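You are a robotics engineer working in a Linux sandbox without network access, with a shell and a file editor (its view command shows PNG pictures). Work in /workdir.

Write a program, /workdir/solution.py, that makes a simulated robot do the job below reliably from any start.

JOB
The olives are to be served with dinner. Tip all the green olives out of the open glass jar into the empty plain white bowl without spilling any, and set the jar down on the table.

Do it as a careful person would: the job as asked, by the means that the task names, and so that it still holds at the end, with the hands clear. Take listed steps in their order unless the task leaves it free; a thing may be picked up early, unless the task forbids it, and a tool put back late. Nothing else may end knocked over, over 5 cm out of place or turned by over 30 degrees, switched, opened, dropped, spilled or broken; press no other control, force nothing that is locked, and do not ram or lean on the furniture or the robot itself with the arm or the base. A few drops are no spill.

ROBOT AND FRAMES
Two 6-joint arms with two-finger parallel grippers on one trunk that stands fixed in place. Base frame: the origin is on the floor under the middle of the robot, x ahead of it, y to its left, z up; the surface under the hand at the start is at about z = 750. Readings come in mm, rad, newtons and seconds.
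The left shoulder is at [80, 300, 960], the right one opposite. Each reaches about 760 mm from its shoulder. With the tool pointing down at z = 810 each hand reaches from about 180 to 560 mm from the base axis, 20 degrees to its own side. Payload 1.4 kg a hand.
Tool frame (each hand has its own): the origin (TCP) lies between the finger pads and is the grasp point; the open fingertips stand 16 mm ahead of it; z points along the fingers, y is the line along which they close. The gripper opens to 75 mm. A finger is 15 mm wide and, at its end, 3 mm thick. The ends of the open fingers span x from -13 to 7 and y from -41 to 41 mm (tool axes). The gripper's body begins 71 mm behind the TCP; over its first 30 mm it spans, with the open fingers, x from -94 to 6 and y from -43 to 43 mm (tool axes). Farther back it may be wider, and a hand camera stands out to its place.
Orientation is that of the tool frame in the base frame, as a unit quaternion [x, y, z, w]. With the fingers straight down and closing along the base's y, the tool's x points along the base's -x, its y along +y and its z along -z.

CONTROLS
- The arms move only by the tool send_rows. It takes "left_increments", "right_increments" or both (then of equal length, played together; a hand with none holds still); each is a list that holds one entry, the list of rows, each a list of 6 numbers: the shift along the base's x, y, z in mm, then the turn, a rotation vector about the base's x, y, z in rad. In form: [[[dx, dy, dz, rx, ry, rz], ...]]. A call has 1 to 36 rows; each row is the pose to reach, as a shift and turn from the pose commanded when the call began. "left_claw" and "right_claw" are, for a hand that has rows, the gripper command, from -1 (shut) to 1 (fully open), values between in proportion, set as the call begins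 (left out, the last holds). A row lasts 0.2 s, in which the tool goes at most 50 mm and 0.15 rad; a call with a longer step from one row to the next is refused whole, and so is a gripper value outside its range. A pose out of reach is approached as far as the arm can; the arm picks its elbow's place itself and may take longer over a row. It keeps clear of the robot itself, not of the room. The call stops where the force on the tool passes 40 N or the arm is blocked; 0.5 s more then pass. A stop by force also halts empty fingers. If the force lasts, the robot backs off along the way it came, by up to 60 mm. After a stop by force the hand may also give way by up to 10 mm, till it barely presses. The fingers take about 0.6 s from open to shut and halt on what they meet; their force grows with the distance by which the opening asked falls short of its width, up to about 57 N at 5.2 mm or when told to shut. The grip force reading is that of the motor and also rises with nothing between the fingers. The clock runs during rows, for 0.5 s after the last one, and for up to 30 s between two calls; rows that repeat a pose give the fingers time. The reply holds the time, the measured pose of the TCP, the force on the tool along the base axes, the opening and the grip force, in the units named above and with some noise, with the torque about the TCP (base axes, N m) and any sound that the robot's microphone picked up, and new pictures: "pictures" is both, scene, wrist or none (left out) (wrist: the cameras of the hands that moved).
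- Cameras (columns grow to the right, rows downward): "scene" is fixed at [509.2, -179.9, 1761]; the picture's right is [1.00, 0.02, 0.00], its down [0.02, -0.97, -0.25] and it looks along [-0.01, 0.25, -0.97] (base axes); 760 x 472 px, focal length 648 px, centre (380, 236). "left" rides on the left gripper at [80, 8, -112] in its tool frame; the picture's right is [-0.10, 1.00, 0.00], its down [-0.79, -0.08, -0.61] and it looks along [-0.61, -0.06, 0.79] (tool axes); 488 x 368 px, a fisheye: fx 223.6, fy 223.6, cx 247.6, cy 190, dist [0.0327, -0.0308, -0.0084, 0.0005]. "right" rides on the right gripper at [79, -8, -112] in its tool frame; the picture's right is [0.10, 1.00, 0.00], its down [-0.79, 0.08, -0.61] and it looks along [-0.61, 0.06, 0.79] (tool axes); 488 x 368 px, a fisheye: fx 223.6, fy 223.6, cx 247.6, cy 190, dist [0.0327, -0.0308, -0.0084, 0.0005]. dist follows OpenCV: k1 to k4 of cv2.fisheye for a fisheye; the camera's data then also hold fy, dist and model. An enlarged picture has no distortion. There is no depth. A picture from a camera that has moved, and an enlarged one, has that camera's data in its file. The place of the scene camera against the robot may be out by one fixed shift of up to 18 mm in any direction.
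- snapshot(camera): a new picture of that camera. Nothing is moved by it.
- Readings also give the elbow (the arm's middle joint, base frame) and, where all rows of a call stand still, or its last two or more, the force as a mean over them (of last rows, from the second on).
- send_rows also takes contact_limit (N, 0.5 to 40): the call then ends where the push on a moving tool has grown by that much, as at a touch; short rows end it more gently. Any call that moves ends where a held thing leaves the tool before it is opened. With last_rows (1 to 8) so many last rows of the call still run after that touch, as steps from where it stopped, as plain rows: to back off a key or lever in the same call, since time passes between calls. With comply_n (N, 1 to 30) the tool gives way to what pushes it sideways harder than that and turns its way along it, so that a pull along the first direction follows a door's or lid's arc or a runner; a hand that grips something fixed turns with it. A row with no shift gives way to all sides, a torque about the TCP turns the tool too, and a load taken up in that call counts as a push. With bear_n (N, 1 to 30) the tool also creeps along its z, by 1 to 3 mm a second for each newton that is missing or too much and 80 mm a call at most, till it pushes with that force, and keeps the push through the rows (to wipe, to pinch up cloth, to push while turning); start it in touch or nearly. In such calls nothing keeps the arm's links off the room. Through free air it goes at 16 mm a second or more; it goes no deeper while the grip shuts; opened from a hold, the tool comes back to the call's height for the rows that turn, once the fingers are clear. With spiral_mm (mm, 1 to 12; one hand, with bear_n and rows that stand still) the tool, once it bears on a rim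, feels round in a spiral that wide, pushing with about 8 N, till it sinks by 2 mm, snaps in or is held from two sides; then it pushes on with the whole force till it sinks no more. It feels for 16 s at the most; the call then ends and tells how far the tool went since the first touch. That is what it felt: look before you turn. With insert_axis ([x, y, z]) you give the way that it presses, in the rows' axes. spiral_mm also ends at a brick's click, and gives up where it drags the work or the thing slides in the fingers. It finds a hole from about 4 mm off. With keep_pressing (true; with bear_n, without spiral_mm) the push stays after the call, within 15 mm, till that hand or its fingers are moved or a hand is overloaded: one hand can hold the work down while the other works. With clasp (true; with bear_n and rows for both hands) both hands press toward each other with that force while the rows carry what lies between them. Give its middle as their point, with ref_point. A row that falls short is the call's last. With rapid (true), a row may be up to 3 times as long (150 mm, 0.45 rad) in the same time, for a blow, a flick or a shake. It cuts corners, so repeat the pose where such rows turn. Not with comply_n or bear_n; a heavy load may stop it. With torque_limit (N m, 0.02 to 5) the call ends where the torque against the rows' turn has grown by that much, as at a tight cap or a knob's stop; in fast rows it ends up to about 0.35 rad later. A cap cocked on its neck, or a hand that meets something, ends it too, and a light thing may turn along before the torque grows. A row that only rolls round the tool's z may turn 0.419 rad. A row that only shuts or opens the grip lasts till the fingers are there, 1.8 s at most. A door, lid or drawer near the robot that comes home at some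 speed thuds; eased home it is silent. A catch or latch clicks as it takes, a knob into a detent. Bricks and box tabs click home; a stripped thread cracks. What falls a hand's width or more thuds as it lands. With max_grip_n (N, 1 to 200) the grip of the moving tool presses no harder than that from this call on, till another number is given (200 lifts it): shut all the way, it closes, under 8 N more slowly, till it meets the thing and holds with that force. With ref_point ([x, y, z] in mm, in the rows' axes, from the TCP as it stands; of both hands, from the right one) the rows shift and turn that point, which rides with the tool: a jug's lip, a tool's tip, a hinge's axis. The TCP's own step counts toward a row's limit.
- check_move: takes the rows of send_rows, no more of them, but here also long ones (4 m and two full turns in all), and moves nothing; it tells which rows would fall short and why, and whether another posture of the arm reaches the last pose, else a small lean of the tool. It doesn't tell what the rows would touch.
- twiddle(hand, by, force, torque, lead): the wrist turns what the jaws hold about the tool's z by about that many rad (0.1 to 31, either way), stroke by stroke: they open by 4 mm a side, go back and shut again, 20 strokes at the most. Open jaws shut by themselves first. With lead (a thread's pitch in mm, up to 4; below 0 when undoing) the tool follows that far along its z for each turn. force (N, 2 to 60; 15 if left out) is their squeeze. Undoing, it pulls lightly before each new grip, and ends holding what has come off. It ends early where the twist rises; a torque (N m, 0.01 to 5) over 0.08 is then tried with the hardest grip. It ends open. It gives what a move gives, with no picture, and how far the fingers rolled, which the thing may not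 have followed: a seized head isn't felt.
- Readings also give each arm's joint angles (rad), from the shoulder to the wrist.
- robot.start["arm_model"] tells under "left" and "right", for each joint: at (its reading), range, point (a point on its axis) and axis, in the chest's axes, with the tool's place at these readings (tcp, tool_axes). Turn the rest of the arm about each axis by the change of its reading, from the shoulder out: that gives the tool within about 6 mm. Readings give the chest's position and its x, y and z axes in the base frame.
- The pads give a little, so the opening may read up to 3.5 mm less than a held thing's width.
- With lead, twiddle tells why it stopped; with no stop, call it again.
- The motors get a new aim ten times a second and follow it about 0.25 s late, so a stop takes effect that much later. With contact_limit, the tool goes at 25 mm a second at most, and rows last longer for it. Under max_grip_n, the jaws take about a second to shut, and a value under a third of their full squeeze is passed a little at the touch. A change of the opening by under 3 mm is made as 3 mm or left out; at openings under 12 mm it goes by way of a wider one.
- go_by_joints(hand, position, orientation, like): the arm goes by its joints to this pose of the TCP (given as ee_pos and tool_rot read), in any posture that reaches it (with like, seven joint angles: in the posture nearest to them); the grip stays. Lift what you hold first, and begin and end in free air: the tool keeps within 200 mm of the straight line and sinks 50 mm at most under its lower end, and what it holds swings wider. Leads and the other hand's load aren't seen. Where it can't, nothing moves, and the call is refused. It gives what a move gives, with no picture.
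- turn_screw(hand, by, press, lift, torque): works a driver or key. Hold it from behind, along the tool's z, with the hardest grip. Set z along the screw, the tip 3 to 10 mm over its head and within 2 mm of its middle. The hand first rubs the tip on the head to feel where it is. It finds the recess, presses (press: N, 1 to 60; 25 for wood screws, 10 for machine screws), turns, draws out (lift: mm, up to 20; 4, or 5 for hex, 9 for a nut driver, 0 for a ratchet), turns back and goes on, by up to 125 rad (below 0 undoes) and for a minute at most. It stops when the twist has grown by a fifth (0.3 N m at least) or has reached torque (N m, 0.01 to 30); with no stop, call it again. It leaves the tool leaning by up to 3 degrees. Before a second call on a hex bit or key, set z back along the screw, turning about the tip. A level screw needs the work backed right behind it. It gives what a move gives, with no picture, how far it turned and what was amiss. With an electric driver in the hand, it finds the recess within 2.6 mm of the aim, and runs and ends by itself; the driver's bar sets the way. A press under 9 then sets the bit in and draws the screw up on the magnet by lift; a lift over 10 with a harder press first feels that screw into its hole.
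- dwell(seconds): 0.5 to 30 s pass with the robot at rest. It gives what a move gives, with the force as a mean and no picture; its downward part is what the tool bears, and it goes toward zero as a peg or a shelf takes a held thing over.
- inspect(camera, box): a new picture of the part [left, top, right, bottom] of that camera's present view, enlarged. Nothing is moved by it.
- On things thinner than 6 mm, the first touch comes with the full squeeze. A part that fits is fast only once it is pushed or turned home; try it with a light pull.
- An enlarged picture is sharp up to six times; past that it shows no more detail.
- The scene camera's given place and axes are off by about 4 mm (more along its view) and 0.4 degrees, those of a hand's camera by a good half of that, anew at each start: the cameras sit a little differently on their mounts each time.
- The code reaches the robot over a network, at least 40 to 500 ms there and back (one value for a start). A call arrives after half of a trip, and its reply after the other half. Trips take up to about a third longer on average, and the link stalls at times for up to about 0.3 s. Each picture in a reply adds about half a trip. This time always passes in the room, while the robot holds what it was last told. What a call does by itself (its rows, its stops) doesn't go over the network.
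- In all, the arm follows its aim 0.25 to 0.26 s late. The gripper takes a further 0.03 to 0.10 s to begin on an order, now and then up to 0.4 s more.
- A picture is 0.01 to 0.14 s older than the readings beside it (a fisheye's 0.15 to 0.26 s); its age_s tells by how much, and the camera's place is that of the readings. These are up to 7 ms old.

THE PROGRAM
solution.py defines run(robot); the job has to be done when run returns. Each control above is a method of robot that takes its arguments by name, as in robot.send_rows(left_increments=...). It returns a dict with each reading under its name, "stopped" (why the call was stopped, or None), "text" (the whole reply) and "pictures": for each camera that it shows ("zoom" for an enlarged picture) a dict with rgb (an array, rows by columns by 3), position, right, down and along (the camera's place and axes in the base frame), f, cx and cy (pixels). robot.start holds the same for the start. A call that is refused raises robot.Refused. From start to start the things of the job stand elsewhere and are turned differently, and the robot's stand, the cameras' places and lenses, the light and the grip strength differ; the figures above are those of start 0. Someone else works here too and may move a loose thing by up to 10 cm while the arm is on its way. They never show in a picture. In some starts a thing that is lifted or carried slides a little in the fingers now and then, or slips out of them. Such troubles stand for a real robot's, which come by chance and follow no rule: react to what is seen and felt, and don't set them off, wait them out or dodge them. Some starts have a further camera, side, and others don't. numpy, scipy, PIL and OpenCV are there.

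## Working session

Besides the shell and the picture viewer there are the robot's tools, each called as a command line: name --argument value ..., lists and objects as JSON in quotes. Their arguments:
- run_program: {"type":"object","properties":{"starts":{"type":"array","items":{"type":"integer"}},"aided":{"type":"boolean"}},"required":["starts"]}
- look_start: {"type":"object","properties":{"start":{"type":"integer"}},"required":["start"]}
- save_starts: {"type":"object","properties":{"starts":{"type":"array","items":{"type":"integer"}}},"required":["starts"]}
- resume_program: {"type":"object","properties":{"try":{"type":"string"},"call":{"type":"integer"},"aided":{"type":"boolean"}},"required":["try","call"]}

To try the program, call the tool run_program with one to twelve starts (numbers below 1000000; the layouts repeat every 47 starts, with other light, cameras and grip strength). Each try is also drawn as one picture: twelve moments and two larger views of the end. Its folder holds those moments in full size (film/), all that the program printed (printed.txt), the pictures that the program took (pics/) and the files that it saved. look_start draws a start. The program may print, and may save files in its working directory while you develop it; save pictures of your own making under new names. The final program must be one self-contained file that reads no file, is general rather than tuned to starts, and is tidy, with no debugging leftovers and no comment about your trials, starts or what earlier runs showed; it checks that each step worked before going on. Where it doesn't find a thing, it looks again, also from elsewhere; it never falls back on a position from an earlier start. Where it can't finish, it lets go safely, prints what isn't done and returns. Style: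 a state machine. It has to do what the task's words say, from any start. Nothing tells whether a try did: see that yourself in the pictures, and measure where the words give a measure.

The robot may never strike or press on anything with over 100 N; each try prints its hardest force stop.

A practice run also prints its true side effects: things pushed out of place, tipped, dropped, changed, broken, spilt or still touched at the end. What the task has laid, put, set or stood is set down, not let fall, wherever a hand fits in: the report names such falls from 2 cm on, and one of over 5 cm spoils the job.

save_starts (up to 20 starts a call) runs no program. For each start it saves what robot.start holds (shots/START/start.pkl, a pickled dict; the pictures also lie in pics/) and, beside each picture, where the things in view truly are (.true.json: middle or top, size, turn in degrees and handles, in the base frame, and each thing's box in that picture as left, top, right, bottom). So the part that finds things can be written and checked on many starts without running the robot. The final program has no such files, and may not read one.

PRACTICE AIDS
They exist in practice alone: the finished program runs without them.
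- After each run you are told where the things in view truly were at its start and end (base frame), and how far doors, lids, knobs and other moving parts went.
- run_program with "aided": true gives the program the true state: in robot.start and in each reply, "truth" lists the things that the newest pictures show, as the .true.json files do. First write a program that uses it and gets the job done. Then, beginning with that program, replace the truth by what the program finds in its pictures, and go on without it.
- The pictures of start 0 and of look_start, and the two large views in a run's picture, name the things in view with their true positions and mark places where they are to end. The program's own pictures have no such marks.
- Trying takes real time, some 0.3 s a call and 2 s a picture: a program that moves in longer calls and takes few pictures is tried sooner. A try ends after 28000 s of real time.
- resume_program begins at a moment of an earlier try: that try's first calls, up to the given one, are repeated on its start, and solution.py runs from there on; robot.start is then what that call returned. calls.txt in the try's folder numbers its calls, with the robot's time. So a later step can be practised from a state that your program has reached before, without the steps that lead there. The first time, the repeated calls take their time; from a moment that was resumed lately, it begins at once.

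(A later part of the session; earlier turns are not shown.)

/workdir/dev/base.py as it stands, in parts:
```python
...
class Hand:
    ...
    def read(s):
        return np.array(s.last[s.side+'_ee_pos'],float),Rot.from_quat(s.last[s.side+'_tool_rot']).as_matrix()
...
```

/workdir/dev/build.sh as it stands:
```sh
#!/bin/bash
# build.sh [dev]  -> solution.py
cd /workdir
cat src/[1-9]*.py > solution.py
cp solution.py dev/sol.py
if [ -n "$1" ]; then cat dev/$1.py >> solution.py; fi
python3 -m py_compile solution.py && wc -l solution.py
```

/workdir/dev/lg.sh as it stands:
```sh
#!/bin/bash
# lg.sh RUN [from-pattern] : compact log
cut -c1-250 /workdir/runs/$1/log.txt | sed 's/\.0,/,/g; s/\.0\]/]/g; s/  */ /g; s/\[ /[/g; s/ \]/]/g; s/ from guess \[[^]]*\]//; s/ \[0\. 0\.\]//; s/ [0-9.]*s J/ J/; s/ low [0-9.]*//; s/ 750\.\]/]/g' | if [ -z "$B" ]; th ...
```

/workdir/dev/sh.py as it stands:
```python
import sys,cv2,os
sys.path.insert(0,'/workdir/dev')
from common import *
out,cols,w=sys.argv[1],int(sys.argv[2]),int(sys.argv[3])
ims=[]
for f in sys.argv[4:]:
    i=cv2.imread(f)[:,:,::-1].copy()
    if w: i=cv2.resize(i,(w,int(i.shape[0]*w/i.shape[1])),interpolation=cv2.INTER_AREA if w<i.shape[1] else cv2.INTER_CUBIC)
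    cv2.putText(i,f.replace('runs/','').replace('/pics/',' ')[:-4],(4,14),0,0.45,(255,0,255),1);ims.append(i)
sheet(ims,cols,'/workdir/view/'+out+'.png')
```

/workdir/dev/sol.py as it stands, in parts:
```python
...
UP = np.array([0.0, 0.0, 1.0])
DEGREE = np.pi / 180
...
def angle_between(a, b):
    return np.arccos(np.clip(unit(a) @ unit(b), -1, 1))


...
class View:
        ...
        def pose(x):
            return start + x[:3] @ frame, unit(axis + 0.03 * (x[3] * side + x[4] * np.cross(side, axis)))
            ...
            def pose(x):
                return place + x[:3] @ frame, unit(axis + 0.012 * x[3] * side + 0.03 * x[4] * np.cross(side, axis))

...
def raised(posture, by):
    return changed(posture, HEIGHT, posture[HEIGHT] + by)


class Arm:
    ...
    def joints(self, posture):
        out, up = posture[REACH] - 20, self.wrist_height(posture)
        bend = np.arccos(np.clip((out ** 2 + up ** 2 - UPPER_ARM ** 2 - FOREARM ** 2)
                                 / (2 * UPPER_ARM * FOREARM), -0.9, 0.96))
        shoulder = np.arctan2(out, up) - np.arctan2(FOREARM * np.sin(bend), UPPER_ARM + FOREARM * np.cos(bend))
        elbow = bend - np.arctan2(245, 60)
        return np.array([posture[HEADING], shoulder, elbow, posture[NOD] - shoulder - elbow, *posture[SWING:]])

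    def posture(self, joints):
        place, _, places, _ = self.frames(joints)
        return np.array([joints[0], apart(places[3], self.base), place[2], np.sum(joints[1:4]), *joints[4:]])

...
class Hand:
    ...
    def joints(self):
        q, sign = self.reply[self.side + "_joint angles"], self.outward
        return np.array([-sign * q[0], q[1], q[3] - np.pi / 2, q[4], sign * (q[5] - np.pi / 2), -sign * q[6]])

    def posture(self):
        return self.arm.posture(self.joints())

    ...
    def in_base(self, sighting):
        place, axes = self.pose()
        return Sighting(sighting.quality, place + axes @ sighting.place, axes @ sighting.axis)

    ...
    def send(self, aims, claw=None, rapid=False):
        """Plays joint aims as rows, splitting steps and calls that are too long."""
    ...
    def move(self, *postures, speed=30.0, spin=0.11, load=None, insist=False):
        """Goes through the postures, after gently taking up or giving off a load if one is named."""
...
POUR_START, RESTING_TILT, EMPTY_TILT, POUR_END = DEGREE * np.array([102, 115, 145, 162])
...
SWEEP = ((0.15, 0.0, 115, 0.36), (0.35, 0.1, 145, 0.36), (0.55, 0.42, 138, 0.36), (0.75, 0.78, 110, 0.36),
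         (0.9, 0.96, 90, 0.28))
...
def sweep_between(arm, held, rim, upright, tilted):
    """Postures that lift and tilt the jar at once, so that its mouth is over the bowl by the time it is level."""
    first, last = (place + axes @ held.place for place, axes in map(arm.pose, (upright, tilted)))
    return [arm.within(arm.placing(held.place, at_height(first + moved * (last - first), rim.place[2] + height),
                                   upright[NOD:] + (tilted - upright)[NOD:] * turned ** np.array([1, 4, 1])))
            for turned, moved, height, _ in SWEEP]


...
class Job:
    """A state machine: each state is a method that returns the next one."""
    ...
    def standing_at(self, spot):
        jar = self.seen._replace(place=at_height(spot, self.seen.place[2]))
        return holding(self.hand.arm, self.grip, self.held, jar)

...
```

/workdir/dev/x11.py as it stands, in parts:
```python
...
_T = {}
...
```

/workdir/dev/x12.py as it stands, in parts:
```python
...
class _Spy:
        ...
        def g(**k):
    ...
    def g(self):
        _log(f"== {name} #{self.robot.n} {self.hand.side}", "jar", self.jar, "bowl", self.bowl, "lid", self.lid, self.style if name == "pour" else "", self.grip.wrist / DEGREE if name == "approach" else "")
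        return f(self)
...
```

```bash
cd /workdir; cat > dev/g2.py <<'E'
import glob,re,sys
for d in sorted(sum((glob.glob(f'runs/{r}_start*') for r in sys.argv[1:]),[])):
    L=open(d+'/log.txt').read().splitlines()
    for i,l in enumerate(L):
        if l.startswith('== lift'):
            pre=[x for x in L[:i] if 'fit_mouth' in x][-1];g=L[i-1].split()
            j=i+1
            while j<len(L) and not L[j].startswith('=='):j+=1
            seg=L[i:j];nxt=L[j].split()[1] if j<len(L) else 'END'
            sl=[re.search(r'SLIDE (\S+)',x).group(1) for x in seg if 'SLIDE' in x]
            mv=[x for x in seg if ' move ' in x][0]
            res=nxt
            if nxt=='pour':
                m=[x for x in L[j:] if ' move ' in x][0];gap=float(re.search(r'gap (\S+)',m).group(1));res='ok' if gap>50 else 'DROP IN SWEEP'
            print(d[5:].ljust(12),l.split()[3][0],re.sub(r'\s+',' ',re.search(r'off .*lean \[[^]]*\]',pre).group(0)).ljust(50),g[3],g[4],re.search(r'W \S+ gap \S+',mv).group(0),re.search(r'tilt \S+ low \S+',mv).group(0) if 'tilt' in mv else '',sl,res)
E
python3 dev/g2.py 043 045 046
```

```text
043_start11  l off [ 1.2 -0.8 -1. ] lean [-0.4 0.9 -1.4]          63.2 53.9 W 6.2 gap 63.2 tilt 0 low 768.0 ['0.0'] ok
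043_start2   l off [-1.4 1. 0.7] lean [-0.1 -0.3 -0.5]            62.9 54.7 W 0.0 gap 0.0 tilt 0 low 750.0 [] recover
043_start2   l off [-0. -2.2 1.6] lean [0.6 0.4 2.2]              62.9 54.4 W 6.3 gap 62.9 tilt 1 low 767.0 ['0.0'] ok
043_start3   l off [1.2 1.5 2.1] lean [-0.8 -1.9 -3. ]            63.3 55.1 W 5.3 gap 63.3 tilt 0 low 773.0 ['0.0'] ok
043_start30  r off [-0.6 -0.3 0.4] lean [ 0.2 -0.4 0.8]           63.1 51.6 W 5.7 gap 63.1 tilt 1 low 772.0 ['-0.5'] ok
043_start36  l off [1.1 0.4 0.5] lean [0. 1. 0.1]                 63.0 57.0 W 6.3 gap 63.0 tilt 2 low 767.0 ['0.0'] ok
043_start43  r off [ 0.2 0.4 -1.8] lean [-0.2 -1.4 -0.8]          63.3 51.1 W 6.6 gap 63.3 tilt 0 low 766.0 ['1.2'] DROP IN SWEEP
043_start43  r off [-1.4 0.3 2. ] lean [-0.5 -1.2 -1.7]           63.1 51.1 W 6.4 gap 63.1 tilt 0 low 767.0 ['0.2'] ok
043_start8   l off [-1.4 -0.1 -1.2] lean [ 0. -1.1 0.1]           63.2 57.3 W 6.5 gap 63.2 tilt 1 low 766.0 ['4.5'] set_down
043_start8   l off [-1.4 -0.8 0.3] lean [ 0.2 -0.2 0.7]           63.2 57.7 W 6.6 gap 63.2 tilt 1 low 764.0 ['-1.0'] ok
045_start1   r off [-0.1 1. -1.3] lean [-0.1 -1.8 -0.3]           63.6 54.8 W 6.8 gap 63.6 tilt 1 low 764.0 ['0.5'] ok
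045_start14  r off [ 0.6 0.6 -0.4] lean [-0.2 -0.6 -0.9]          63.0 50.8 W 6.9 gap 63.0 tilt 0 low 763.0 ['0.2'] ok
045_start21  r off [0.7 1.9 0.5] lean [-0.8 0.4 -2.8]             63.3 57.4 W 6.0 gap 63.3 tilt 1 low 769.0 ['0.5'] ok
045_start24  r off [ 0.6 -0. -1. ] lean [-0.9 0.3 -3.3]           63.0 52.8 W 6.5 gap 63.0 tilt 1 low 766.0 ['3.2'] set_down
045_start24  r off [ 0.4 -0.7 1.7] lean [ 0.2 -0.3 0.7]           63.1 53.1 W 6.2 gap 63.1 tilt 0 low 768.0 ['0.5'] ok
045_start27  l off [0.3 1. 0.8] lean [0.4 4.2 1.4]                63.3 52.1 W 6.9 gap 63.3 tilt 1 low 762.0 ['-0.5'] ok
045_start38  l off [0.2 0.4 1.3] lean [0.5 3.8 1.8]               63.5 54.9 W 6.5 gap 63.5 tilt 0 low 767.0 ['0.0'] DROP IN SWEEP
045_start4   r off [ 0.1 0.6 -1.2] lean [-0.2 -0.4 -0.9]          63.2 51.0 W 6.4 gap 63.2 tilt 1 low 767.0 ['-1.0'] ok
045_start45  r off [-0. -1. -1.5] lean [0.7 1.3 2.5]              63.2 50.2 W 6.8 gap 63.2 tilt 1 low 764.0 ['-1.2'] ok
046_start12  r off [-0.6 -1.5 -0.1] lean [-0. 0.1 -0.1]           63.0 57.7 W 5.6 gap 63.0 tilt 0 low 772.0 ['0.5'] ok
046_start15  r off [-0.1 -1. 1.4] lean [-0.5 -0.3 -1.8]           62.9 53.9 W 5.9 gap 62.9 tilt 1 low 770.0 ['0.0'] ok
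046_start17  r off [ 0.5 -1.6 0.1] lean [ 0.1 -0.6 0.3]           63.3 58.4 W 6.5 gap 63.3 tilt 0 low 765.0 ['1.2'] ok
046_start18  l off [-1.4 0.3 0.8] lean [-0.2 -0.3 -0.6]           63.2 55.1 W 5.9 gap 63.2 tilt 0 low 769.0 ['2.7'] set_down
046_start18  l off [-1. 1.3 0.2] lean [-0. -0.4 -0.1]             63.5 54.5 W 6.8 gap 63.5 tilt 1 low 764.0 ['0.0'] DROP IN SWEEP
046_start19  r off [0.7 1.9 2. ] lean [ 0.1 -1. 0.4]              63.6 54.9 W 5.2 gap 63.6 tilt 1 low 774.0 ['2.0'] set_down
046_start19  r off [ 1.2 -1.1 -0.7] lean [0.2 0.8 0.7]            63.2 54.7 W 6.6 gap 63.2 tilt 1 low 765.0 ['1.0'] ok
046_start20  r off [-1.5 1. 0.9] lean [ 0.2 -2.1 0.7]             62.9 52.8 W 5.7 gap 62.9 tilt 2 low 772.0 ['0.5'] ok
046_start22  r off [-0.1 0.2 0.9] lean [0.4 2.3 1.5]              63.1 56.0 W 6.0 gap 63.1 tilt 1 low 769.0 ['1.0'] ok
046_start23  r off [-1.3 1.3 0.5] lean [ 0.1 -3.2 0.4]            63.1 57.0 W 5.9 gap 63.1 tilt 1 low 769.0 ['0.0'] ok
046_start26  r off [-0.2 -0.8 -0.7] lean [0.1 1.4 0.4]            63.2 50.4 W 6.6 gap 63.2 tilt 1 low 765.0 ['-0.2'] ok
046_start6   r off [-0.8 1.5 2. ] lean [-0.2 1.1 -0.8]            63.1 49.7 W 6.2 gap 63.1 tilt 1 low 768.0 ['-0.2'] DROP IN SWEEP
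046_start6   r off [ 1.1 0.1 -0.4] lean [ 0.1 -0.4 0.4]           63.1 49.7 W 6.3 gap 63.1 tilt 1 low 767.0 ['0.2'] ok
046_start7   r off [-0.3 0.6 -1. ] lean [-0.1 -0.4 -0.3]          62.9 55.1 W 6.2 gap 62.9 tilt 2 low 767.0 ['-0.2'] ok
046_start9   r off [ 0.4 -0.3 -1.3] lean [ 0. -0.3 0. ]           63.0 54.0 W 7.2 gap 63.0 tilt 0 low 762.0 ['1.0'] ok
```

```bash
cd /workdir; dev/lg.sh 045_start1 '== lift' | grep -vE "find_" | cut -c1-175 | head -30; echo; dev/lg.sh 046_start23 '== sight_bowl' | grep -vE "find_" | cut -c1-175 | sed -n '1,/== recover/p'
```

```text
== lift #86 right jar [494. -28.] bowl [682. -120.] lid [506. 192.] 
 #87 fit_mouth q 0.40 [511.5 -20.7 880.2] [2.4 -3.8] off [0.7 -1.5 -1.9] lean [0.2 -2.1 0.7] J[495, -15, 817] tilt 1
 #88 move t 152.4 n 12 [506.2 -19.5 895.3] err [0.5 -0.8 -2.2] wr [82.5 -73.2 -96.8] sag 0.114 W 6.8 gap 63.6 J[494, -17, 831] tilt 1
 #91 fit_slide q 0.44 [512. -21.4 894.9] [2. -3.6] SLIDE 0.5 J[494, -17, 831] tilt 1
== pour #91 right jar [494. -28.] bowl [682. -120.] lid [506. 192.] Style(swing=-58, nods=(0, -10), penalty=np.float64(11.759533426504163)) 
 AIM true-mine (out, left, up) [9.8 -8.8 4.2] tilt mine 148 true 144 rim-true [31.2 -13.3 -14.6]
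 #92 move t 159.9 n 31 [701. -101.9 888.7] err [2.3 4.4 20.4] wr [-12.5 -58.1 -44.7] sag 0.126 W 4.6 gap 63.1 J[707, -84, 965] tilt 144
== shake_out #92 right jar [494. -28.] bowl [682. -120.] lid [506. 192.] 
 AIM true-mine (out, left, up) [12.5 -6.7 6.2] tilt mine 162 true 157 rim-true [31.4 -12.9 -14.6]
 #93 move t 162.8 n 11 [697.3 -106.6 873.1] err [-1.1 -0.4 -3.3] wr [-9.9 -58.4 -28.1] sag 0.119 W 5.0 gap 63.1 J[698, -99, 958] tilt 157
 AIM true-mine (out, left, up) [6.8 -9.7 2.5] tilt mine 116 true 112 rim-true [31.1 -13.6 -14.6]
 #94 move t 169.6 n 31 [697.8 -101.4 882.] err [1.9 -0.6 11.7] wr [-4.4 -58.1 -69.8] sag 0.116 W 3.7 gap 63.1 J[718, -67, 929] tilt 112
 #95 fit_slide q 0.38 [699.9 -107.9 881.] [-33.4 -40.] SLIDE -3.2 J[718, -67, 929] tilt 112
== bring_back #95 right jar [494. -28.] bowl [682. -120.] lid [506. 192.] 
 AIM true-mine (out, left, up) [1.7 -8.7 -54.7] tilt mine 4 true 1 rim-true [24.5 -23.6 -14.6]
 #98 move t 172.8 n 10 [503.3 -16.9 921.1] err [-2.1 1.9 22.6] wr [82.5 -75. -97.2] sag 0.041 W 1.0 gap 62.9 J[485, -26, 817] tilt 1
== set_down #98 right jar [494. -28.] bowl [682. -120.] lid [506. 192.] 
 #99 fit_slide q 0.12 [508.8 -19.2 921.4] [0.9 -2.3] SLIDE 0.0 J[485, -26, 817] tilt 1
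 #99 fit_mouth q 0.38 [508.9 -19.9 919.8] [4.5 -4.9] off [-0.7 -0.9 -1.] lean [0.2 -6.6 0.6] J[485, -26, 817] tilt 1
 #100 move t 176.9 n 14 [504.8 -17.3 883.4] err [-0.8 1.8 8.1] wr [83. -73.7 -95.9] sag 0.013 W 1.0 gap 62.9 J[496, -10, 818] tilt 2
 #101 move t 178.7 n 6 [504.7 -17.6 883.7] err [0. -0.7 0.1] wr [83.7 -73.7 -95.2] sag 0.010 W 0.0 gap 62.9 J[496, -10, 818] tilt 2
== let_go #101 right jar [494. -28.] bowl [682. -120.] lid [506. 192.] 
 #102 fingers 1 74.9 0.1 [505.1 -17.9 880.3] J[496, -7, 816] tilt 0
 #103 move t 183.2 n 10 [505.3 -18.9 921.6] err [0.2 -0.9 -4.1] wr [84. -73.6 -95.8] sag 0.028 W 0.0 gap 74.9 J[496, -7, 816] tilt 0
 #104 fit_mouth q 0.50 [511.7 -19.4 880.2] [-2.4 0.4] off [-39.4 -3.2 9.3] lean [0.2 3.5 0.7] J[496, -7, 816] tilt 0
== verify #104 right jar [494. -28.] bowl [682. -120.] lid [506. 192.] 
 #106 move t 192.7 n 1 [338.7 -494.1 1009.5] err [3.6 -1.3 -0.5] wr [89. 0.3 0.3] sag 0.007 W 0.0 gap 74.9 J[496, -7, 816] tilt 0
== finish #107 right jar [494. -28.] bowl [682. -120.] lid [506. 192.] 
{'name': 'jar of green olives', 'centre': [496, -7, 816], 'size': [84, 84, 133], 'yaw': 159, 'tilt': 0, 'foot_top_z': [750, 883]}
{'name': 'cereal bowl', 'centre': [673, -111, 784], 'size': [150, 148, 68], 'yaw': 55, 'tilt': 0, 'foot_top_z': [750, 818]}

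== sight_bowl #29 right jar [472. 0.] bowl [532. -166.] lid [504. 250.] 
 #30 fingers -1 0.0 41.0 [335.8 -493.6 1009.4] J[464, 4, 816] tilt 0
 #31 move t 58.9 n 30 [457. -142. 982.5] err [-1.4 -0.2 -0.3] wr [0. -78. -104.] sag 0.017 W 0.0 gap 0.0 J[464, 4, 816] tilt 0
 #32 fit_bowl q 0.66 [535.9 -149.5 816.5] [-1.7 -5.6] J[464, 4, 816] tilt 0
 #33 fingers 1 74.8 0.1 [456.6 -142.1 980.3] J[464, 4, 816] tilt 0
== approach #33 right jar [472. 0.] bowl [532. -166.] lid [504. 250.] [84. -75. -96.]
 #34 move t 67.2 n 20 [388.8 32.3 944.5] err [-1.9 0. -0.3] wr [83.9 -75. -95.8] sag 0.011 W 0.0 gap 74.8 J[464, 4, 816] tilt 0
 #35 fit_mouth q 0.63 [460.8 1. 879.5] [-0.1 -4.8] off [-43.7 3.2 85.1] lean [1. -1.7 3.9] J[464, 4, 816] tilt 0
== descend #37 right jar [472. 0.] bowl [532. -166.] lid [504. 250.] 
 #38 move t 71.3 n 12 [453.8 3.8 912.5] err [-0.6 -1. -0.2] wr [84.4 -72.7 -91.7] sag 0.011 W 0.0 gap 74.8 J[464, 4, 816] tilt 0
 #39 fit_mouth q 0.62 [462.5 -2.2 882.1] [-1.8 -2.7] off [-26.8 2.7 11.7] lean [-0.2 2.4 -0.7] J[464, 4, 816] tilt 0
 #40 move t 73.9 n 7 [454.4 -0.1 888.1] err [-1.7 -1.7 -3.9] wr [84.5 -75. -93.1] sag 0.011 W 0.0 gap 74.8 J[464, 4, 816] tilt 0
 #41 move t 75.5 n 5 [456.1 -1. 889.8] err [-0. -2.6 -2.2] wr [84.5 -75. -92.8] sag 0.011 W 0.0 gap 74.8 J[464, 4, 816] tilt 0
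 #42 fit_mouth q 0.69 [463.5 -5.6 880.7] [-2.4 -4.7] off [-7.7 0.5 3.3] lean [0.6 -0.5 2.3] J[464, 4, 816] tilt 0
 #43 move t 77.6 n 5 [457.4 -1. 883.] err [0.2 0.7 1.4] wr [83.5 -74.6 -90.4] sag 0.008 W 0.0 gap 74.8 J[464, 4, 816] tilt 0
== grasp #43 right jar [472. 0.] bowl [532. -166.] lid [504. 250.] 
 #44 fit_mouth q 0.63 [462.8 -6.3 879.9] [-3.8 -6.1] off [-2. 1.8 0.5] lean [0.3 0.4 1.2] J[464, 4, 816] tilt 0
 #45 move t 79.7 n 5 [456.4 -3.2 881.2] err [-0.7 -1.2 -0.4] wr [85.8 -74. -89.8] sag 0.014 W 0.0 gap 74.8 J[464, 4, 816] tilt 0
 #46 fit_mouth q 0.64 [462.9 -6.5 880.] [-3.5 -5.5] off [-0.4 -0.6 -0.1] lean [0.5 1. 2.] J[464, 4, 816] tilt 0
 #47 fingers -1 64.7 56.8 [457.1 -2.5 881.6] J[465, 4, 817] tilt 0
== seat #47 right jar [472. 0.] bowl [532. -166.] lid [504. 250.] 
 #48 move t 85.6 n 15 [454.7 -0.1 882.3] err [-2.4 2.4 0.7] wr [84.7 -73.5 -91.5] sag 0.024 W 0.0 gap 64.0 J[464, 5, 817] tilt 2
 #49 move t 89.2 n 15 [453. 4.5 885.] err [-4.1 7. 3.4] wr [84.9 -73.8 -90.2] sag 0.019 W 0.0 gap 62.9 J[472, 4, 821] tilt 12
 #50 fingers 1 75.0 0.1 [454.5 2.9 883.1] J[486, -7, 816] tilt 0
== grasp #50 right jar [472. 0.] bowl [532. -166.] lid [504. 250.] 
 #51 fit_mouth q 0.35 [465.1 -3.8 871.] [-6.8 -3.2] off [-9.1 1.2 8.] lean [0.2 5.3 0.9] J[486, -7, 816] tilt 0
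 #52 move t 93.3 n 6 [458.8 1.2 872.] err [0. 1. 0.6] wr [83.4 -79. -89.5] sag 0.010 W 0.0 gap 75.0 J[486, -7, 816] tilt 0
 #53 fit_mouth q 0.38 [465.2 -4.4 866.4] [-9. -1.5] off [-4.8 1.9 1.9] lean [-0.3 2.9 -0.9] J[486, -7, 816] tilt 0
 #54 move t 95.4 n 5 [459.7 -0.3 865.6] err [0.7 -0.2 -1.5] wr [84.2 -77.7 -89.5] sag 0.017 W 0.0 gap 75.0 J[486, -7, 816] tilt 0
 #55 fit_mouth q 0.39 [466.2 -5.4 865.7] [-9.3 -1.2] off [0.8 0.7 0.6] lean [-0. 4.6 -0.] J[486, -7, 816] tilt 0
 MOVED jar of green olives [486, -7, 816] [503, -12, 816] in send_rows 56 98.0
 #56 fingers -1 0.0 42.9 [458.6 -0. 868.5] J[503, -12, 816] tilt 0
== recover #56 right jar [472. 0.] bowl [532. -166.] lid [504. 250.] 
```

```bash
cd /workdir; for r in runs/046_*; do echo $r $(grep -E "^==" $r/log.txt | awk '{printf "%s ", substr($2,1,4)}' | sed 's/prep surv plan//'); done; grep -h MOVED runs/046_*/log.txt
```

```text
runs/046_start12 appr desc gras fetc set_ let_ with surv plan sigh appr desc gras seat gras lift pour shak
runs/046_start15 appr desc gras fetc set_ let_ with surv plan sigh appr desc gras lift pour shak
runs/046_start17 appr desc gras fetc set_ let_ with surv plan sigh appr desc gras lift pour shak
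runs/046_start18 sigh appr desc gras lift set_ let_ with surv plan sigh appr desc gras lift pour
runs/046_start19 appr desc gras fetc set_ let_ with surv plan sigh appr desc gras seat gras lift set_ let_ with surv plan sigh appr desc gras lift pour shak
runs/046_start20 appr desc gras fetc set_ let_ with surv plan sigh appr desc gras lift pour shak
runs/046_start22 appr desc gras fetc set_ let_ with surv plan sigh appr desc gras lift pour shak
runs/046_start23 appr desc gras fetc set_ let_ with surv plan sigh appr desc gras seat gras reco surv plan sigh appr desc gras lift pour shak
runs/046_start26 appr desc gras fetc set_ let_ with surv plan sigh appr desc gras seat gras lift pour shak
runs/046_start6 appr desc gras fetc reco surv plan appr desc gras fetc set_ let_ with surv plan sigh appr desc gras seat gras lift pour reco surv plan appr desc gras fetc reco surv plan sigh appr desc gras lift pour shak
runs/046_start7 appr desc gras fetc set_ let_ with surv plan sigh appr desc gras lift pour shak
runs/046_start9 appr desc gras fetc set_ let_ with surv plan sigh appr desc gras lift pour shak
   MOVED jar of green olives [486.0, -7.0, 816.0] [503.0, -12.0, 816.0] in send_rows 56 98.0
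```

```bash
cd /workdir; python3 - <<'E'
import glob,re,numpy as np
for d in sorted(glob.glob('runs/04[356]_start*')):
    L=open(d+'/log.txt').read().splitlines();st='';seq=[];out=[]
    for l in L:
        if l.startswith('=='):
            st=l.split()[1]
            if st in('approach','lift','recover') and seq: out.append(seq);seq=[]
        elif 'fit_mouth' in l and st in('approach','descend','grasp'):
            m=re.search(r'q (\S+) \[([^]]*)\]',l);seq.append((float(m.group(1)),float(m.group(2).split()[2])))
    for s in out:
        s=np.array(s)
        if len(s)>2: print(d[5:].ljust(12),'q0 %.2f qmin %.2f minratio %.2f'%(s[0,0],s[:,0].min(),(s[1:,0]/s[:-1,0]).min()),'dz hover %.1f then %.1f..%.1f'%(s[1,1]-s[0,1],(s[2:,1]-s[1,1]).min(),(s[2:,1]-s[1,1]).max()))
E
for r in 045_start24 045_start21 043_start30 045_start45; do dev/lg.sh $r '== bring_back' | grep -E " move | fingers" | head -3 | cut -c1-170; done; ls runs/045_start1/pics | tail -22 | tr '\n' ' '; ls runs/045_start1/film
```

```text
043_start11  q0 0.70 qmin 0.70 minratio 0.98 dz hover 0.2 then -1.4..-1.1
043_start2   q0 0.73 qmin 0.62 minratio 0.85 dz hover 2.5 then -1.8..-1.4
043_start2   q0 0.73 qmin 0.64 minratio 0.88 dz hover 0.9 then -2.3..-0.8
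043_start3   q0 0.85 qmin 0.63 minratio 0.81 dz hover 1.1 then -0.2..1.5
043_start30  q0 0.88 qmin 0.81 minratio 0.94 dz hover 1.1 then -2.4..-1.3
043_start36  q0 0.75 qmin 0.67 minratio 0.88 dz hover 2.8 then -3.0..-0.5
043_start43  q0 0.83 qmin 0.63 minratio 0.78 dz hover -0.7 then -2.1..-0.4
043_start43  q0 0.80 qmin 0.57 minratio 0.79 dz hover 1.2 then -2.0..-1.4
043_start8   q0 0.71 qmin 0.71 minratio 0.99 dz hover -1.0 then -2.3..-1.4
043_start8   q0 0.73 qmin 0.44 minratio 0.56 dz hover -0.1 then -16.2..-2.2
043_start8   q0 0.67 qmin 0.50 minratio 0.82 dz hover -2.5 then -3.0..-1.1
045_start1   q0 0.48 qmin 0.47 minratio 0.73 dz hover 4.7 then -0.6..1.2
045_start14  q0 0.85 qmin 0.84 minratio 0.91 dz hover -0.8 then -2.0..-1.1
045_start21  q0 0.81 qmin 0.67 minratio 0.83 dz hover 3.5 then -2.1..-1.1
045_start24  q0 0.68 qmin 0.46 minratio 0.79 dz hover 1.3 then -0.1..0.0
045_start24  q0 0.67 qmin 0.63 minratio 0.94 dz hover 0.0 then -1.4..-0.3
045_start27  q0 0.50 qmin 0.47 minratio 0.94 dz hover 7.1 then 2.2..6.7
045_start38  q0 0.56 qmin 0.52 minratio 0.74 dz hover -0.2 then -1.5..2.4
045_start4   q0 0.78 qmin 0.68 minratio 0.92 dz hover 2.8 then -0.1..1.2
045_start45  q0 0.45 qmin 0.45 minratio 0.88 dz hover 6.8 then -1.5..1.3
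046_start12  q0 0.49 qmin 0.49 minratio 0.95 dz hover 10.1 then -9.6..-7.5
046_start15  q0 0.85 qmin 0.69 minratio 0.81 dz hover 0.7 then -1.9..-1.2
046_start17  q0 0.74 qmin 0.53 minratio 0.72 dz hover 3.3 then -2.6..-1.8
046_start18  q0 0.77 qmin 0.77 minratio 1.00 dz hover 1.1 then -1.5..-1.3
046_start18  q0 0.78 qmin 0.78 minratio 1.01 dz hover 2.9 then -2.6..-1.5
046_start19  q0 0.38 qmin 0.38 minratio 0.83 dz hover 9.0 then -3.5..1.6
046_start19  q0 0.37 qmin 0.37 minratio 0.98 dz hover 7.1 then -3.2..-1.8
046_start20  q0 0.72 qmin 0.51 minratio 0.83 dz hover -2.3 then -11.5..-1.0
046_start22  q0 0.52 qmin 0.46 minratio 0.88 dz hover 6.7 then -4.4..-1.2
046_start23  q0 0.63 qmin 0.35 minratio 0.55 dz hover 2.6 then -16.4..-1.4
046_start23  q0 0.69 qmin 0.69 minratio 0.93 dz hover 2.0 then -1.4..1.3
046_start26  q0 0.78 qmin 0.65 minratio 0.89 dz hover -0.6 then -2.5..-0.3
046_start6   q0 0.71 qmin 0.55 minratio 0.87 dz hover -0.5 then -0.2..1.7
046_start6   q0 0.76 qmin 0.63 minratio 0.90 dz hover 1.2 then -1.0..-0.8
046_start7   q0 0.56 qmin 0.56 minratio 0.89 dz hover -0.2 then -2.8..-1.6
046_start9   q0 0.58 qmin 0.58 minratio 0.97 dz hover -1.8 then 1.0..1.3
 #95 move t 170.1 n 10 [483.3 -32.2 901.2] err [-4.1 -2.1 -4.] wr [85. -75.5 -101.3] sag 0.080 W 4.1 gap 63.1 J[475, -38, 819] tilt 1
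 #97 move t 172.7 n 9 [486.9 -29.3 886.9] err [-0.6 0.8 7.4] wr [84.4 -75.6 -98.8] sag 0.058 W 3.0 gap 63.1 J[478, -37, 817] tilt 1
 #98 move t 174.7 n 7 [486.4 -29.8 886.4] err [-0.3 -0.9 -0.3] wr [85.7 -75.9 -98.5] sag 0.006 W 0.0 gap 63.1 J[478, -37, 817] tilt 0
 #71 move t 144.9 n 10 [451.9 19.9 908.3] err [-0.6 1.3 0.7] wr [83.7 -75.4 -91.4] sag 0.071 W 3.6 gap 63.3 J[463, 16, 834] tilt 1
 #73 move t 148.3 n 9 [452.9 18.8 890.6] err [0.5 0.3 4.7] wr [83.1 -75.9 -91.6] sag 0.057 W 2.9 gap 63.3 J[465, 14, 817] tilt 0
 #74 move t 150.6 n 7 [451.8 19.4 889.4] err [-1.4 1. -1.2] wr [83.5 -75.7 -91.3] sag 0.010 W 0.0 gap 63.3 J[465, 14, 817] tilt 0
 #32 move t 62.2 n 11 [463.8 69.7 902.9] err [-1.1 0.1 -5.7] wr [83.5 -75.6 -98.4] sag 0.079 W 4.6 gap 62.7 J[476, 57, 818] tilt 2
 #34 move t 65.1 n 10 [465.2 70.9 901.8] err [0.4 1. 9.7] wr [83.9 -76.7 -96.5] sag 0.068 W 3.2 gap 62.7 J[480, 58, 817] tilt 1
 #35 move t 67.3 n 8 [464.9 71. 900.9] err [-0.4 0.4 -1.3] wr [83.3 -76.8 -97.3] sag 0.007 W 0.0 gap 62.7 J[480, 58, 817] tilt 1
 #89 move t 190.7 n 12 [433.5 35.7 902.1] err [-0.8 -2.4 -7.3] wr [83.8 -73.8 -104.] sag 0.082 W 5.2 gap 63.1 J[452, 9, 829] tilt 19
 #91 move t 194.4 n 9 [435.5 40.5 892.2] err [1.1 2.2 8.8] wr [82.7 -75.2 -103.6] sag 0.076 W 3.8 gap 63.1 J[458, 17, 823] tilt 20
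 #92 move t 196.9 n 8 [434.5 39.6 891.4] err [-1.2 -0.7 -0.8] wr [82.8 -75.3 -103.6] sag 0.020 W 0.0 gap 63.1 J[458, 17, 823] tilt 21
103_zoom.json 103_zoom.png 106_zoom.json 106_zoom.png 108_scene.json 108_scene.png 109_side.json 109_side.png 110_zoom.json 110_zoom.png 115_zoom.json 115_zoom.png 116_scene.json 116_scene.png 117_side.json 117_side.png 119_zoom.json 119_zoom.png 125_zoom.json 125_zoom.png 129_scene.json 129_scene.png 00_0s.png
01_10s.png
02_25s.png
03_55s.png
04_63s.png
05_78s.png
06_100s.png
07_110s.png
08_125s.png
09_152s.png
10_181s.png
11_193s.png
```

```bash
cd /workdir; P=runs/045_start1/pics; python3 dev/sh.py a 3 560 $P/110_zoom.png $P/115_zoom.png $P/119_zoom.png $(ls runs/045_start24/pics/*zoom.png | tail -4 | head -3) $(ls runs/043_start30/pics/*zoom.png | tail -3); dev/lg.sh 046_start20 '== sight_bowl' | grep -E "fit_mouth|fingers|move" | cut -c1-170 | sed -n 4,24p
```

```text
 #36 move t 81.3 n 20 [378.3 50.3 946.] err [-1.3 1.1 1.2] wr [84.6 -75.1 -94.9] sag 0.016 W 0.0 gap 75.0 J[458, 16, 816] tilt 0
 #37 fit_mouth q 0.72 [461.8 17.6 894.1] [-1.6 3.3] off [-28.3 3.2 92.5] lean [-0.8 2.5 -3.1] J[458, 16, 816] tilt 0
 #39 move t 86.1 n 13 [455.7 20.4 925.3] err [0.4 -0.9 -1.3] wr [84. -77.8 -99.3] sag 0.013 W 0.0 gap 75.0 J[458, 16, 816] tilt 0
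 #40 fit_mouth q 0.64 [463.5 18.7 891.8] [-3.9 9.8] off [-32.1 -4.1 7.1] lean [-0.9 5.4 -3.5] J[458, 16, 816] tilt 0
 #41 move t 89.1 n 7 [457.8 22.3 900.2] err [0.8 -0.1 -0.6] wr [83.1 -81.2 -103.7] sag 0.017 W 0.0 gap 75.0 J[458, 16, 816] tilt 0
 #42 fit_mouth q 0.53 [463.9 22.4 886.7] [-4.5 9.5] off [-13.2 -4.6 -0.2] lean [0.1 2.6 0.5] J[458, 16, 816] tilt 0
 #43 move t 91.7 n 6 [456.5 26.1 886.7] err [-0.8 0. 0.] wr [84.4 -81.5 -102.1] sag 0.010 W 0.0 gap 75.0 J[458, 16, 816] tilt 0
 #44 fit_mouth q 0.53 [470.8 21.8 880.7] [-3.6 8.8] off [-4.5 -3.9 7.8] lean [0.1 1.1 0.3] J[458, 16, 816] tilt 0
 #45 move t 94.1 n 5 [464.8 24.3 882.6] err [0.5 -1.3 1.9] wr [83. -81.5 -102.4] sag 0.018 W 0.0 gap 75.0 J[458, 16, 816] tilt 0
 #46 fit_mouth q 0.59 [464.5 22.9 885.7] [-5.8 7.8] off [1.9 1.7 -7.4] lean [0.4 2.6 1.5] J[458, 16, 816] tilt 0
 #47 move t 96.6 n 5 [456.4 26.2 888.5] err [-1.6 -0.4 2.8] wr [85.8 -81.6 -98.3] sag 0.011 W 0.0 gap 75.0 J[458, 16, 816] tilt 0
 #48 fit_mouth q 0.51 [470.6 21.1 880.3] [-5.9 6.8] off [-6.8 -3.2 8.5] lean [0.3 2. 1.] J[458, 16, 816] tilt 0
 #49 move t 99.2 n 6 [464.4 25.8 883.3] err [0.2 0.9 3.] wr [83.7 -82.3 -99.6] sag 0.009 W 0.0 gap 75.0 J[460, 16, 816] tilt 0
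 #50 move t 100.9 n 5 [463.3 24.6 879.1] err [-0.9 -0.3 -1.2] wr [84.1 -82.1 -99.5] sag 0.015 W 0.0 gap 75.0 J[460, 16, 816] tilt 0
 #51 fit_mouth q 0.56 [474. 20.9 881.] [-3.5 7.5] off [2.5 -2.1 3.3] lean [-0.3 -0.1 -1.2] J[460, 16, 816] tilt 0
 #52 move t 103.4 n 5 [467. 24.3 879.4] err [0.8 0.5 -1.3] wr [79.9 -83.6 -100.3] sag 0.019 W 0.0 gap 75.0 J[463, 18, 816] tilt 0
 #53 fit_mouth q 0.82 [469. 25.3 887.5] [0. 4.2] off [7.1 -1.9 -7.1] lean [-0.9 -6.3 -3.4] J[463, 18, 816] tilt 0
 #54 move t 106.0 n 6 [460.3 26.6 886.4] err [-2.2 -2.4 -1.7] wr [85.2 -77.3 -99.] sag 0.015 W 0.0 gap 75.0 J[462, 18, 816] tilt 0
 #55 fit_mouth q 0.87 [465.8 25.8 890.2] [-0.1 3.2] off [3.9 -1.7 -3.3] lean [0.3 -0.6 1.1] J[462, 18, 816] tilt 0
 #56 move t 108.4 n 5 [459. 30.9 892.8] err [-0.2 1.6 2.6] wr [83.7 -78.5 -99.7] sag 0.014 W 0.0 gap 75.0 J[462, 18, 816] tilt 0
 #57 fit_mouth q 0.87 [465.5 26.1 890.8] [-0.1 2.7] off [-1.5 1. 0.9] lean [0.2 -2.1 0.7] J[462, 18, 816] tilt 0
```

View /workdir/view/a.png

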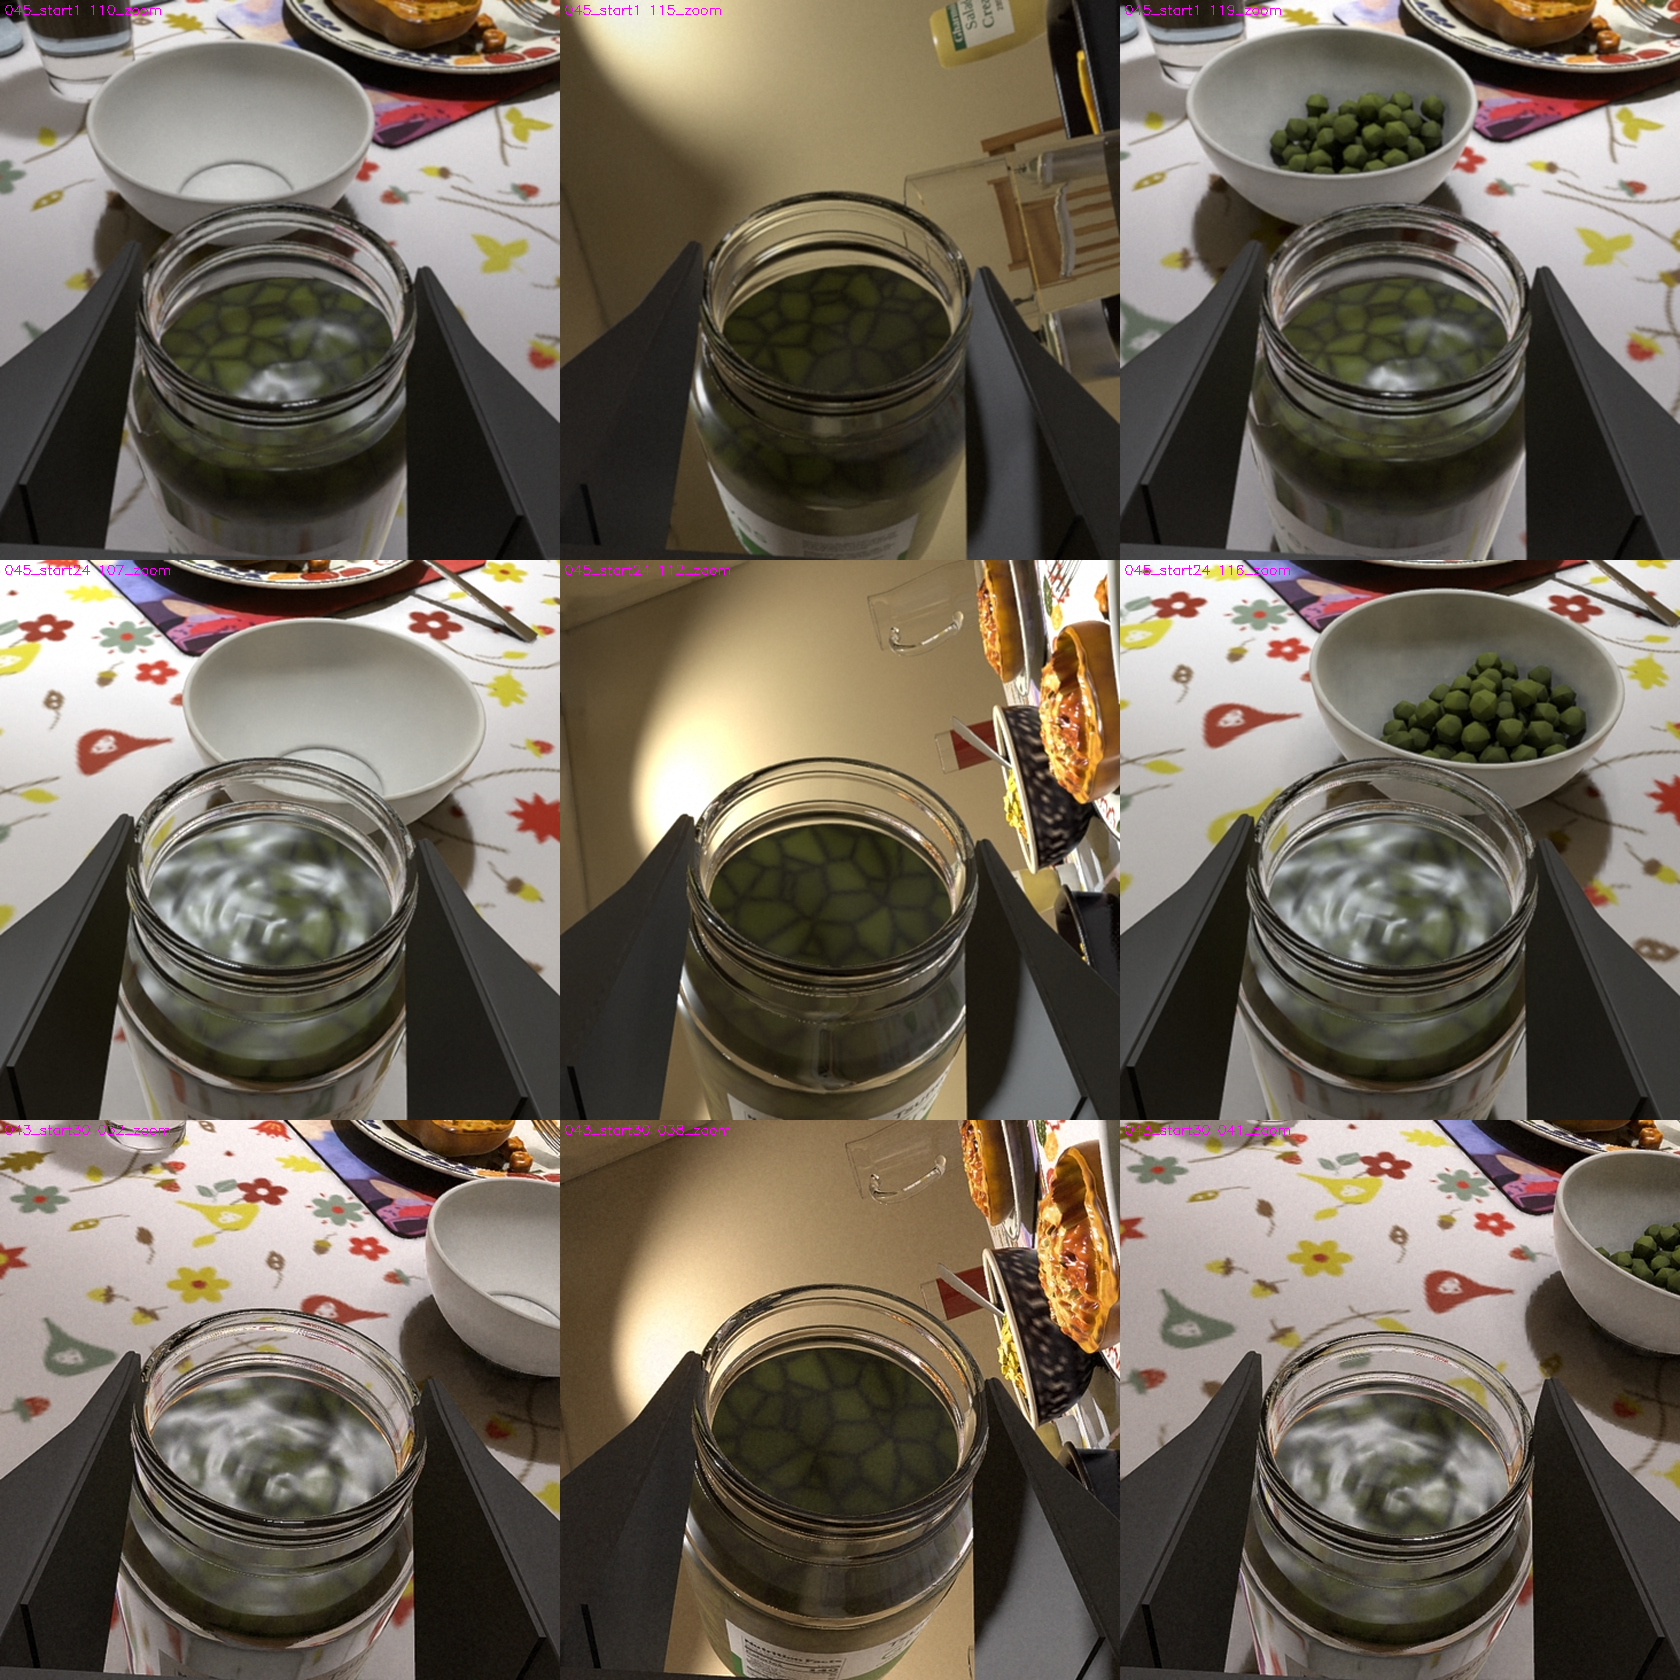

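```bash
cd /workdir; cat dev/x11.py > dev/x13.py; cat >> dev/x13.py <<'E'
def _rel(self, tag):
    h = self.hand; r = self.robot.snapshot(camera=h.side); c = h.in_base(self.held); t = _T["jar of green olives"]
    print(tag, "true-read", np.round(t["centre"] - (c.place - 67 * c.axis)), "tilt", round(angle_between(c.axis, UP) / DEGREE), t["tilt"], "F", h.reply[h.side + "_contact_force"], np.round(h.joints() / DEGREE), "z", h.pose()[0][2], r.get(h.side + "_ee_pos"))
def pour(self):
    hand = self.hand; _rel(self, "lift")
    self.begun = self.aloft = True
    tipping = [self.tilted(tilt) for tilt in np.linspace(POUR_START, EMPTY_TILT, 4)]
    hand.move(*sweep_between(hand.arm, self.held, self.rim, hand.posture(), tipping[0]), tipping[0], speed=80, spin=[spin for *_, spin in SWEEP] + [0.16])
    _rel(self, "swept"); hand.send([hand.aim] * 3); _rel(self, "held")
    hand.move(*tipping, spin=0.037); _rel(self, "tipped")
    return self.shake_out
Job.pour = pour
def bring_back(self):
    hand = self.hand; _rel(self, "rest")
    tilted, upright = self.tilted(POUR_START), raised(self.standing_at(self.spot), 65)
    hand.move(tilted, *sweep_between(hand.arm, self.held, self.rim, upright, tilted)[:0:-1], upright, speed=80, spin=0.36)
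    _rel(self, "back"); hand.reply = self.robot.dwell(seconds=1); _rel(self, "dwelt"); hand.send([hand.aim] * 3); _rel(self, "held"); hand.move(raised(upright, -20), speed=5); _rel(self, "lower")
    self.aloft = False
    return self.set_down
Job.bring_back = bring_back
E
dev/build.sh x13
```

```text
1283 solution.py
```

run_program --starts '[1,24]' --aided true

```text
start 1: the program ran to its end; ended at 345 s after 174 calls; force stops 0; side effects: none; picture: runs/047_start1/film.png
truly, at the start (base frame, mm): jar of green olives middle [676.0, 103.0, 816.0], turned -160.0 degrees; cereal bowl middle [673.0, -111.0, 784.0], turned 55.0 degrees; lid middle [500.0, 200.0, 757.0], turned -90.0 degrees; dinner fork middle [655.0, -433.0, 772.0], turned 19.0 degrees; piece of stuffing middle [713.0, -370.0, 769.0], turned -51.0 degrees; piece of stuffing middle [734.0, -377.0, 768.0], turned -90.0 degrees; place mat middle [781.0, -376.0, 752.0], turned -90.0 degrees; dinner plate middle [790.0, -384.0, 765.0], turned -90.0 degrees; stuffed squash middle [803.0, -339.0, 783.0]
truly, at the end (base frame, mm): jar of green olives middle [531.0, -21.0, 816.0], turned -172.0 degrees; cereal bowl middle [673.0, -111.0, 784.0], turned 55.0 degrees; lid middle [500.0, 200.0, 757.0], turned -90.0 degrees; dinner fork middle [655.0, -433.0, 772.0], turned 19.0 degrees
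truly, parts that move: tongs arm turns from 0 (shut) to 44 (open) degrees: -0 at the start, -0 to -0 on the way, -0 at the end; burger sauce bottle flip lid turns from 0 (shut) to 150 (open) degrees: -0 at the start, -0 to -0 on the way, -0 at the end
lift true-read [-13.   7.   4.] tilt 4 1 F [2.6, 7.2, -8.4] [ 50.  69. -37.  53. -73. -98.] z 894.7 None
swept true-read [-10.   5.  42.] tilt 98 95 F [9.2, 5.1, -8.3] [ 32.  87. -52. -33. -58. -81.] z 874.6 None
held true-read [-25.  -5.   9.] tilt 98 95 F [9.7, 5.5, -7.3] [ 32.  87. -53. -33. -58. -82.] z 879.7 None
tipped true-read [-27.  -6.  22.] tilt 146 146 F [10.6, 7.8, -7.8] [ 31.  83. -45. -51. -58. -46.] z 888.0 None
rest true-read [-22. -14.  21.] tilt 112 112 F [-6.3, -3.9, -0.5] [ 32.  86. -51. -38. -58. -71.] z 874.9 None
back true-read [ -7.  -4. -27.] tilt 5 9 F [-4.5, -11.9, -2.6] [  50.   63.  -36.   56.  -73. -101.] z 939.9 None
dwelt true-read [-3.  1.  5.] tilt 4 8 F [-4.2, -11.0, -3.1] [  50.   63.  -36.   56.  -73. -100.] z 942.8 None
held true-read [-3.  0.  5.] tilt 4 9 F [-3.0, -11.3, -2.5] [  50.   63.  -36.   57.  -73. -100.] z 942.6 None
lower true-read [-3. -0.  4.] tilt 4 8 F [1.5, 4.9, -3.9] [  50.   65.  -36.   54.  -73. -100.] z 925.3 None
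The jar is not where it was; looking again.
The jar is not where it was; looking again.
The jar is not where it was; looking again.
The jar is not where it was; looking again.
The jar is not where it was; looking again.
The jar is not where it was; looking again.
The jar is not where it was; looking again.
Done: the olives are in the bowl and the jar stands on the table.

start 24: the program ran to its end; ended at 192 s after 107 calls; force stops 0; side effects: none; picture: runs/047_start24/film.png
truly, at the start (base frame, mm): jar of green olives middle [762.0, 128.0, 816.0], turned -15.0 degrees; cereal bowl middle [607.0, -170.0, 784.0], turned 63.0 degrees; lid middle [600.0, 250.0, 757.0], turned -90.0 degrees; dinner fork middle [755.0, -383.0, 772.0], turned 19.0 degrees; piece of stuffing middle [813.0, -320.0, 769.0], turned -51.0 degrees
truly, at the end (base frame, mm): jar of green olives middle [490.0, -42.0, 816.0], turned -51.0 degrees; cereal bowl middle [607.0, -170.0, 784.0], turned 62.0 degrees; lid middle [600.0, 250.0, 757.0], turned -90.0 degrees
truly, parts that move: tongs arm turns from 0 (shut) to 44 (open) degrees: -0 at the start, -0 to -0 on the way, -0 at the end; burger sauce bottle flip lid turns from 0 (shut) to 150 (open) degrees: -0 at the start, -0 to -0 on the way, -0 at the end
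The jar is not where it was; looking again.
lift true-read [-17.  -1.  -4.] tilt 3 0 F [-1.3, -5.7, -4.7] [  50.   59.  -18.   43.  -76. -101.] z 906.5 None
swept true-read [-10.   1.  28.] tilt 95 94 F [10.0, 4.6, -6.1] [ 30.  86. -51. -32. -78. -85.] z 885.8 None
held true-read [-24.  -7.  -2.] tilt 94 90 F [9.4, 5.4, -7.3] [ 30.  86. -51. -32. -78. -86.] z 885.5 None
tipped true-read [-22.  -4.  15.] tilt 140 143 F [0.7, 0.9, -5.2] [ 30.  71. -23. -54. -78. -45.] z 877.7 None
rest true-read [-24.  -5.  14.] tilt 109 112 F [4.9, 2.4, -5.4] [ 30.  80. -40. -41. -79. -74.] z 883.9 None
back true-read [-10.  11. -12.] tilt 5 3 F [-2.6, -8.0, -3.7] [  51.   55.  -19.   50.  -76. -102.] z 943.5 None
dwelt true-read [-18.   1.  -3.] tilt 3 1 F [-0.7, -4.7, -3.5] [  51.   55.  -19.   49.  -76. -102.] z 945.5 None
held true-read [-17.   2.  -3.] tilt 4 1 F [-0.1, -3.8, -3.8] [  51.   55.  -19.   49.  -76. -102.] z 945.5 None
lower true-read [-18.   1.  -4.] tilt 2 0 F [-0.3, 0.9, -3.8] [  50.   56.  -18.   46.  -76. -102.] z 935.7 None
Done: the olives are in the bowl and the jar stands on the table.
```

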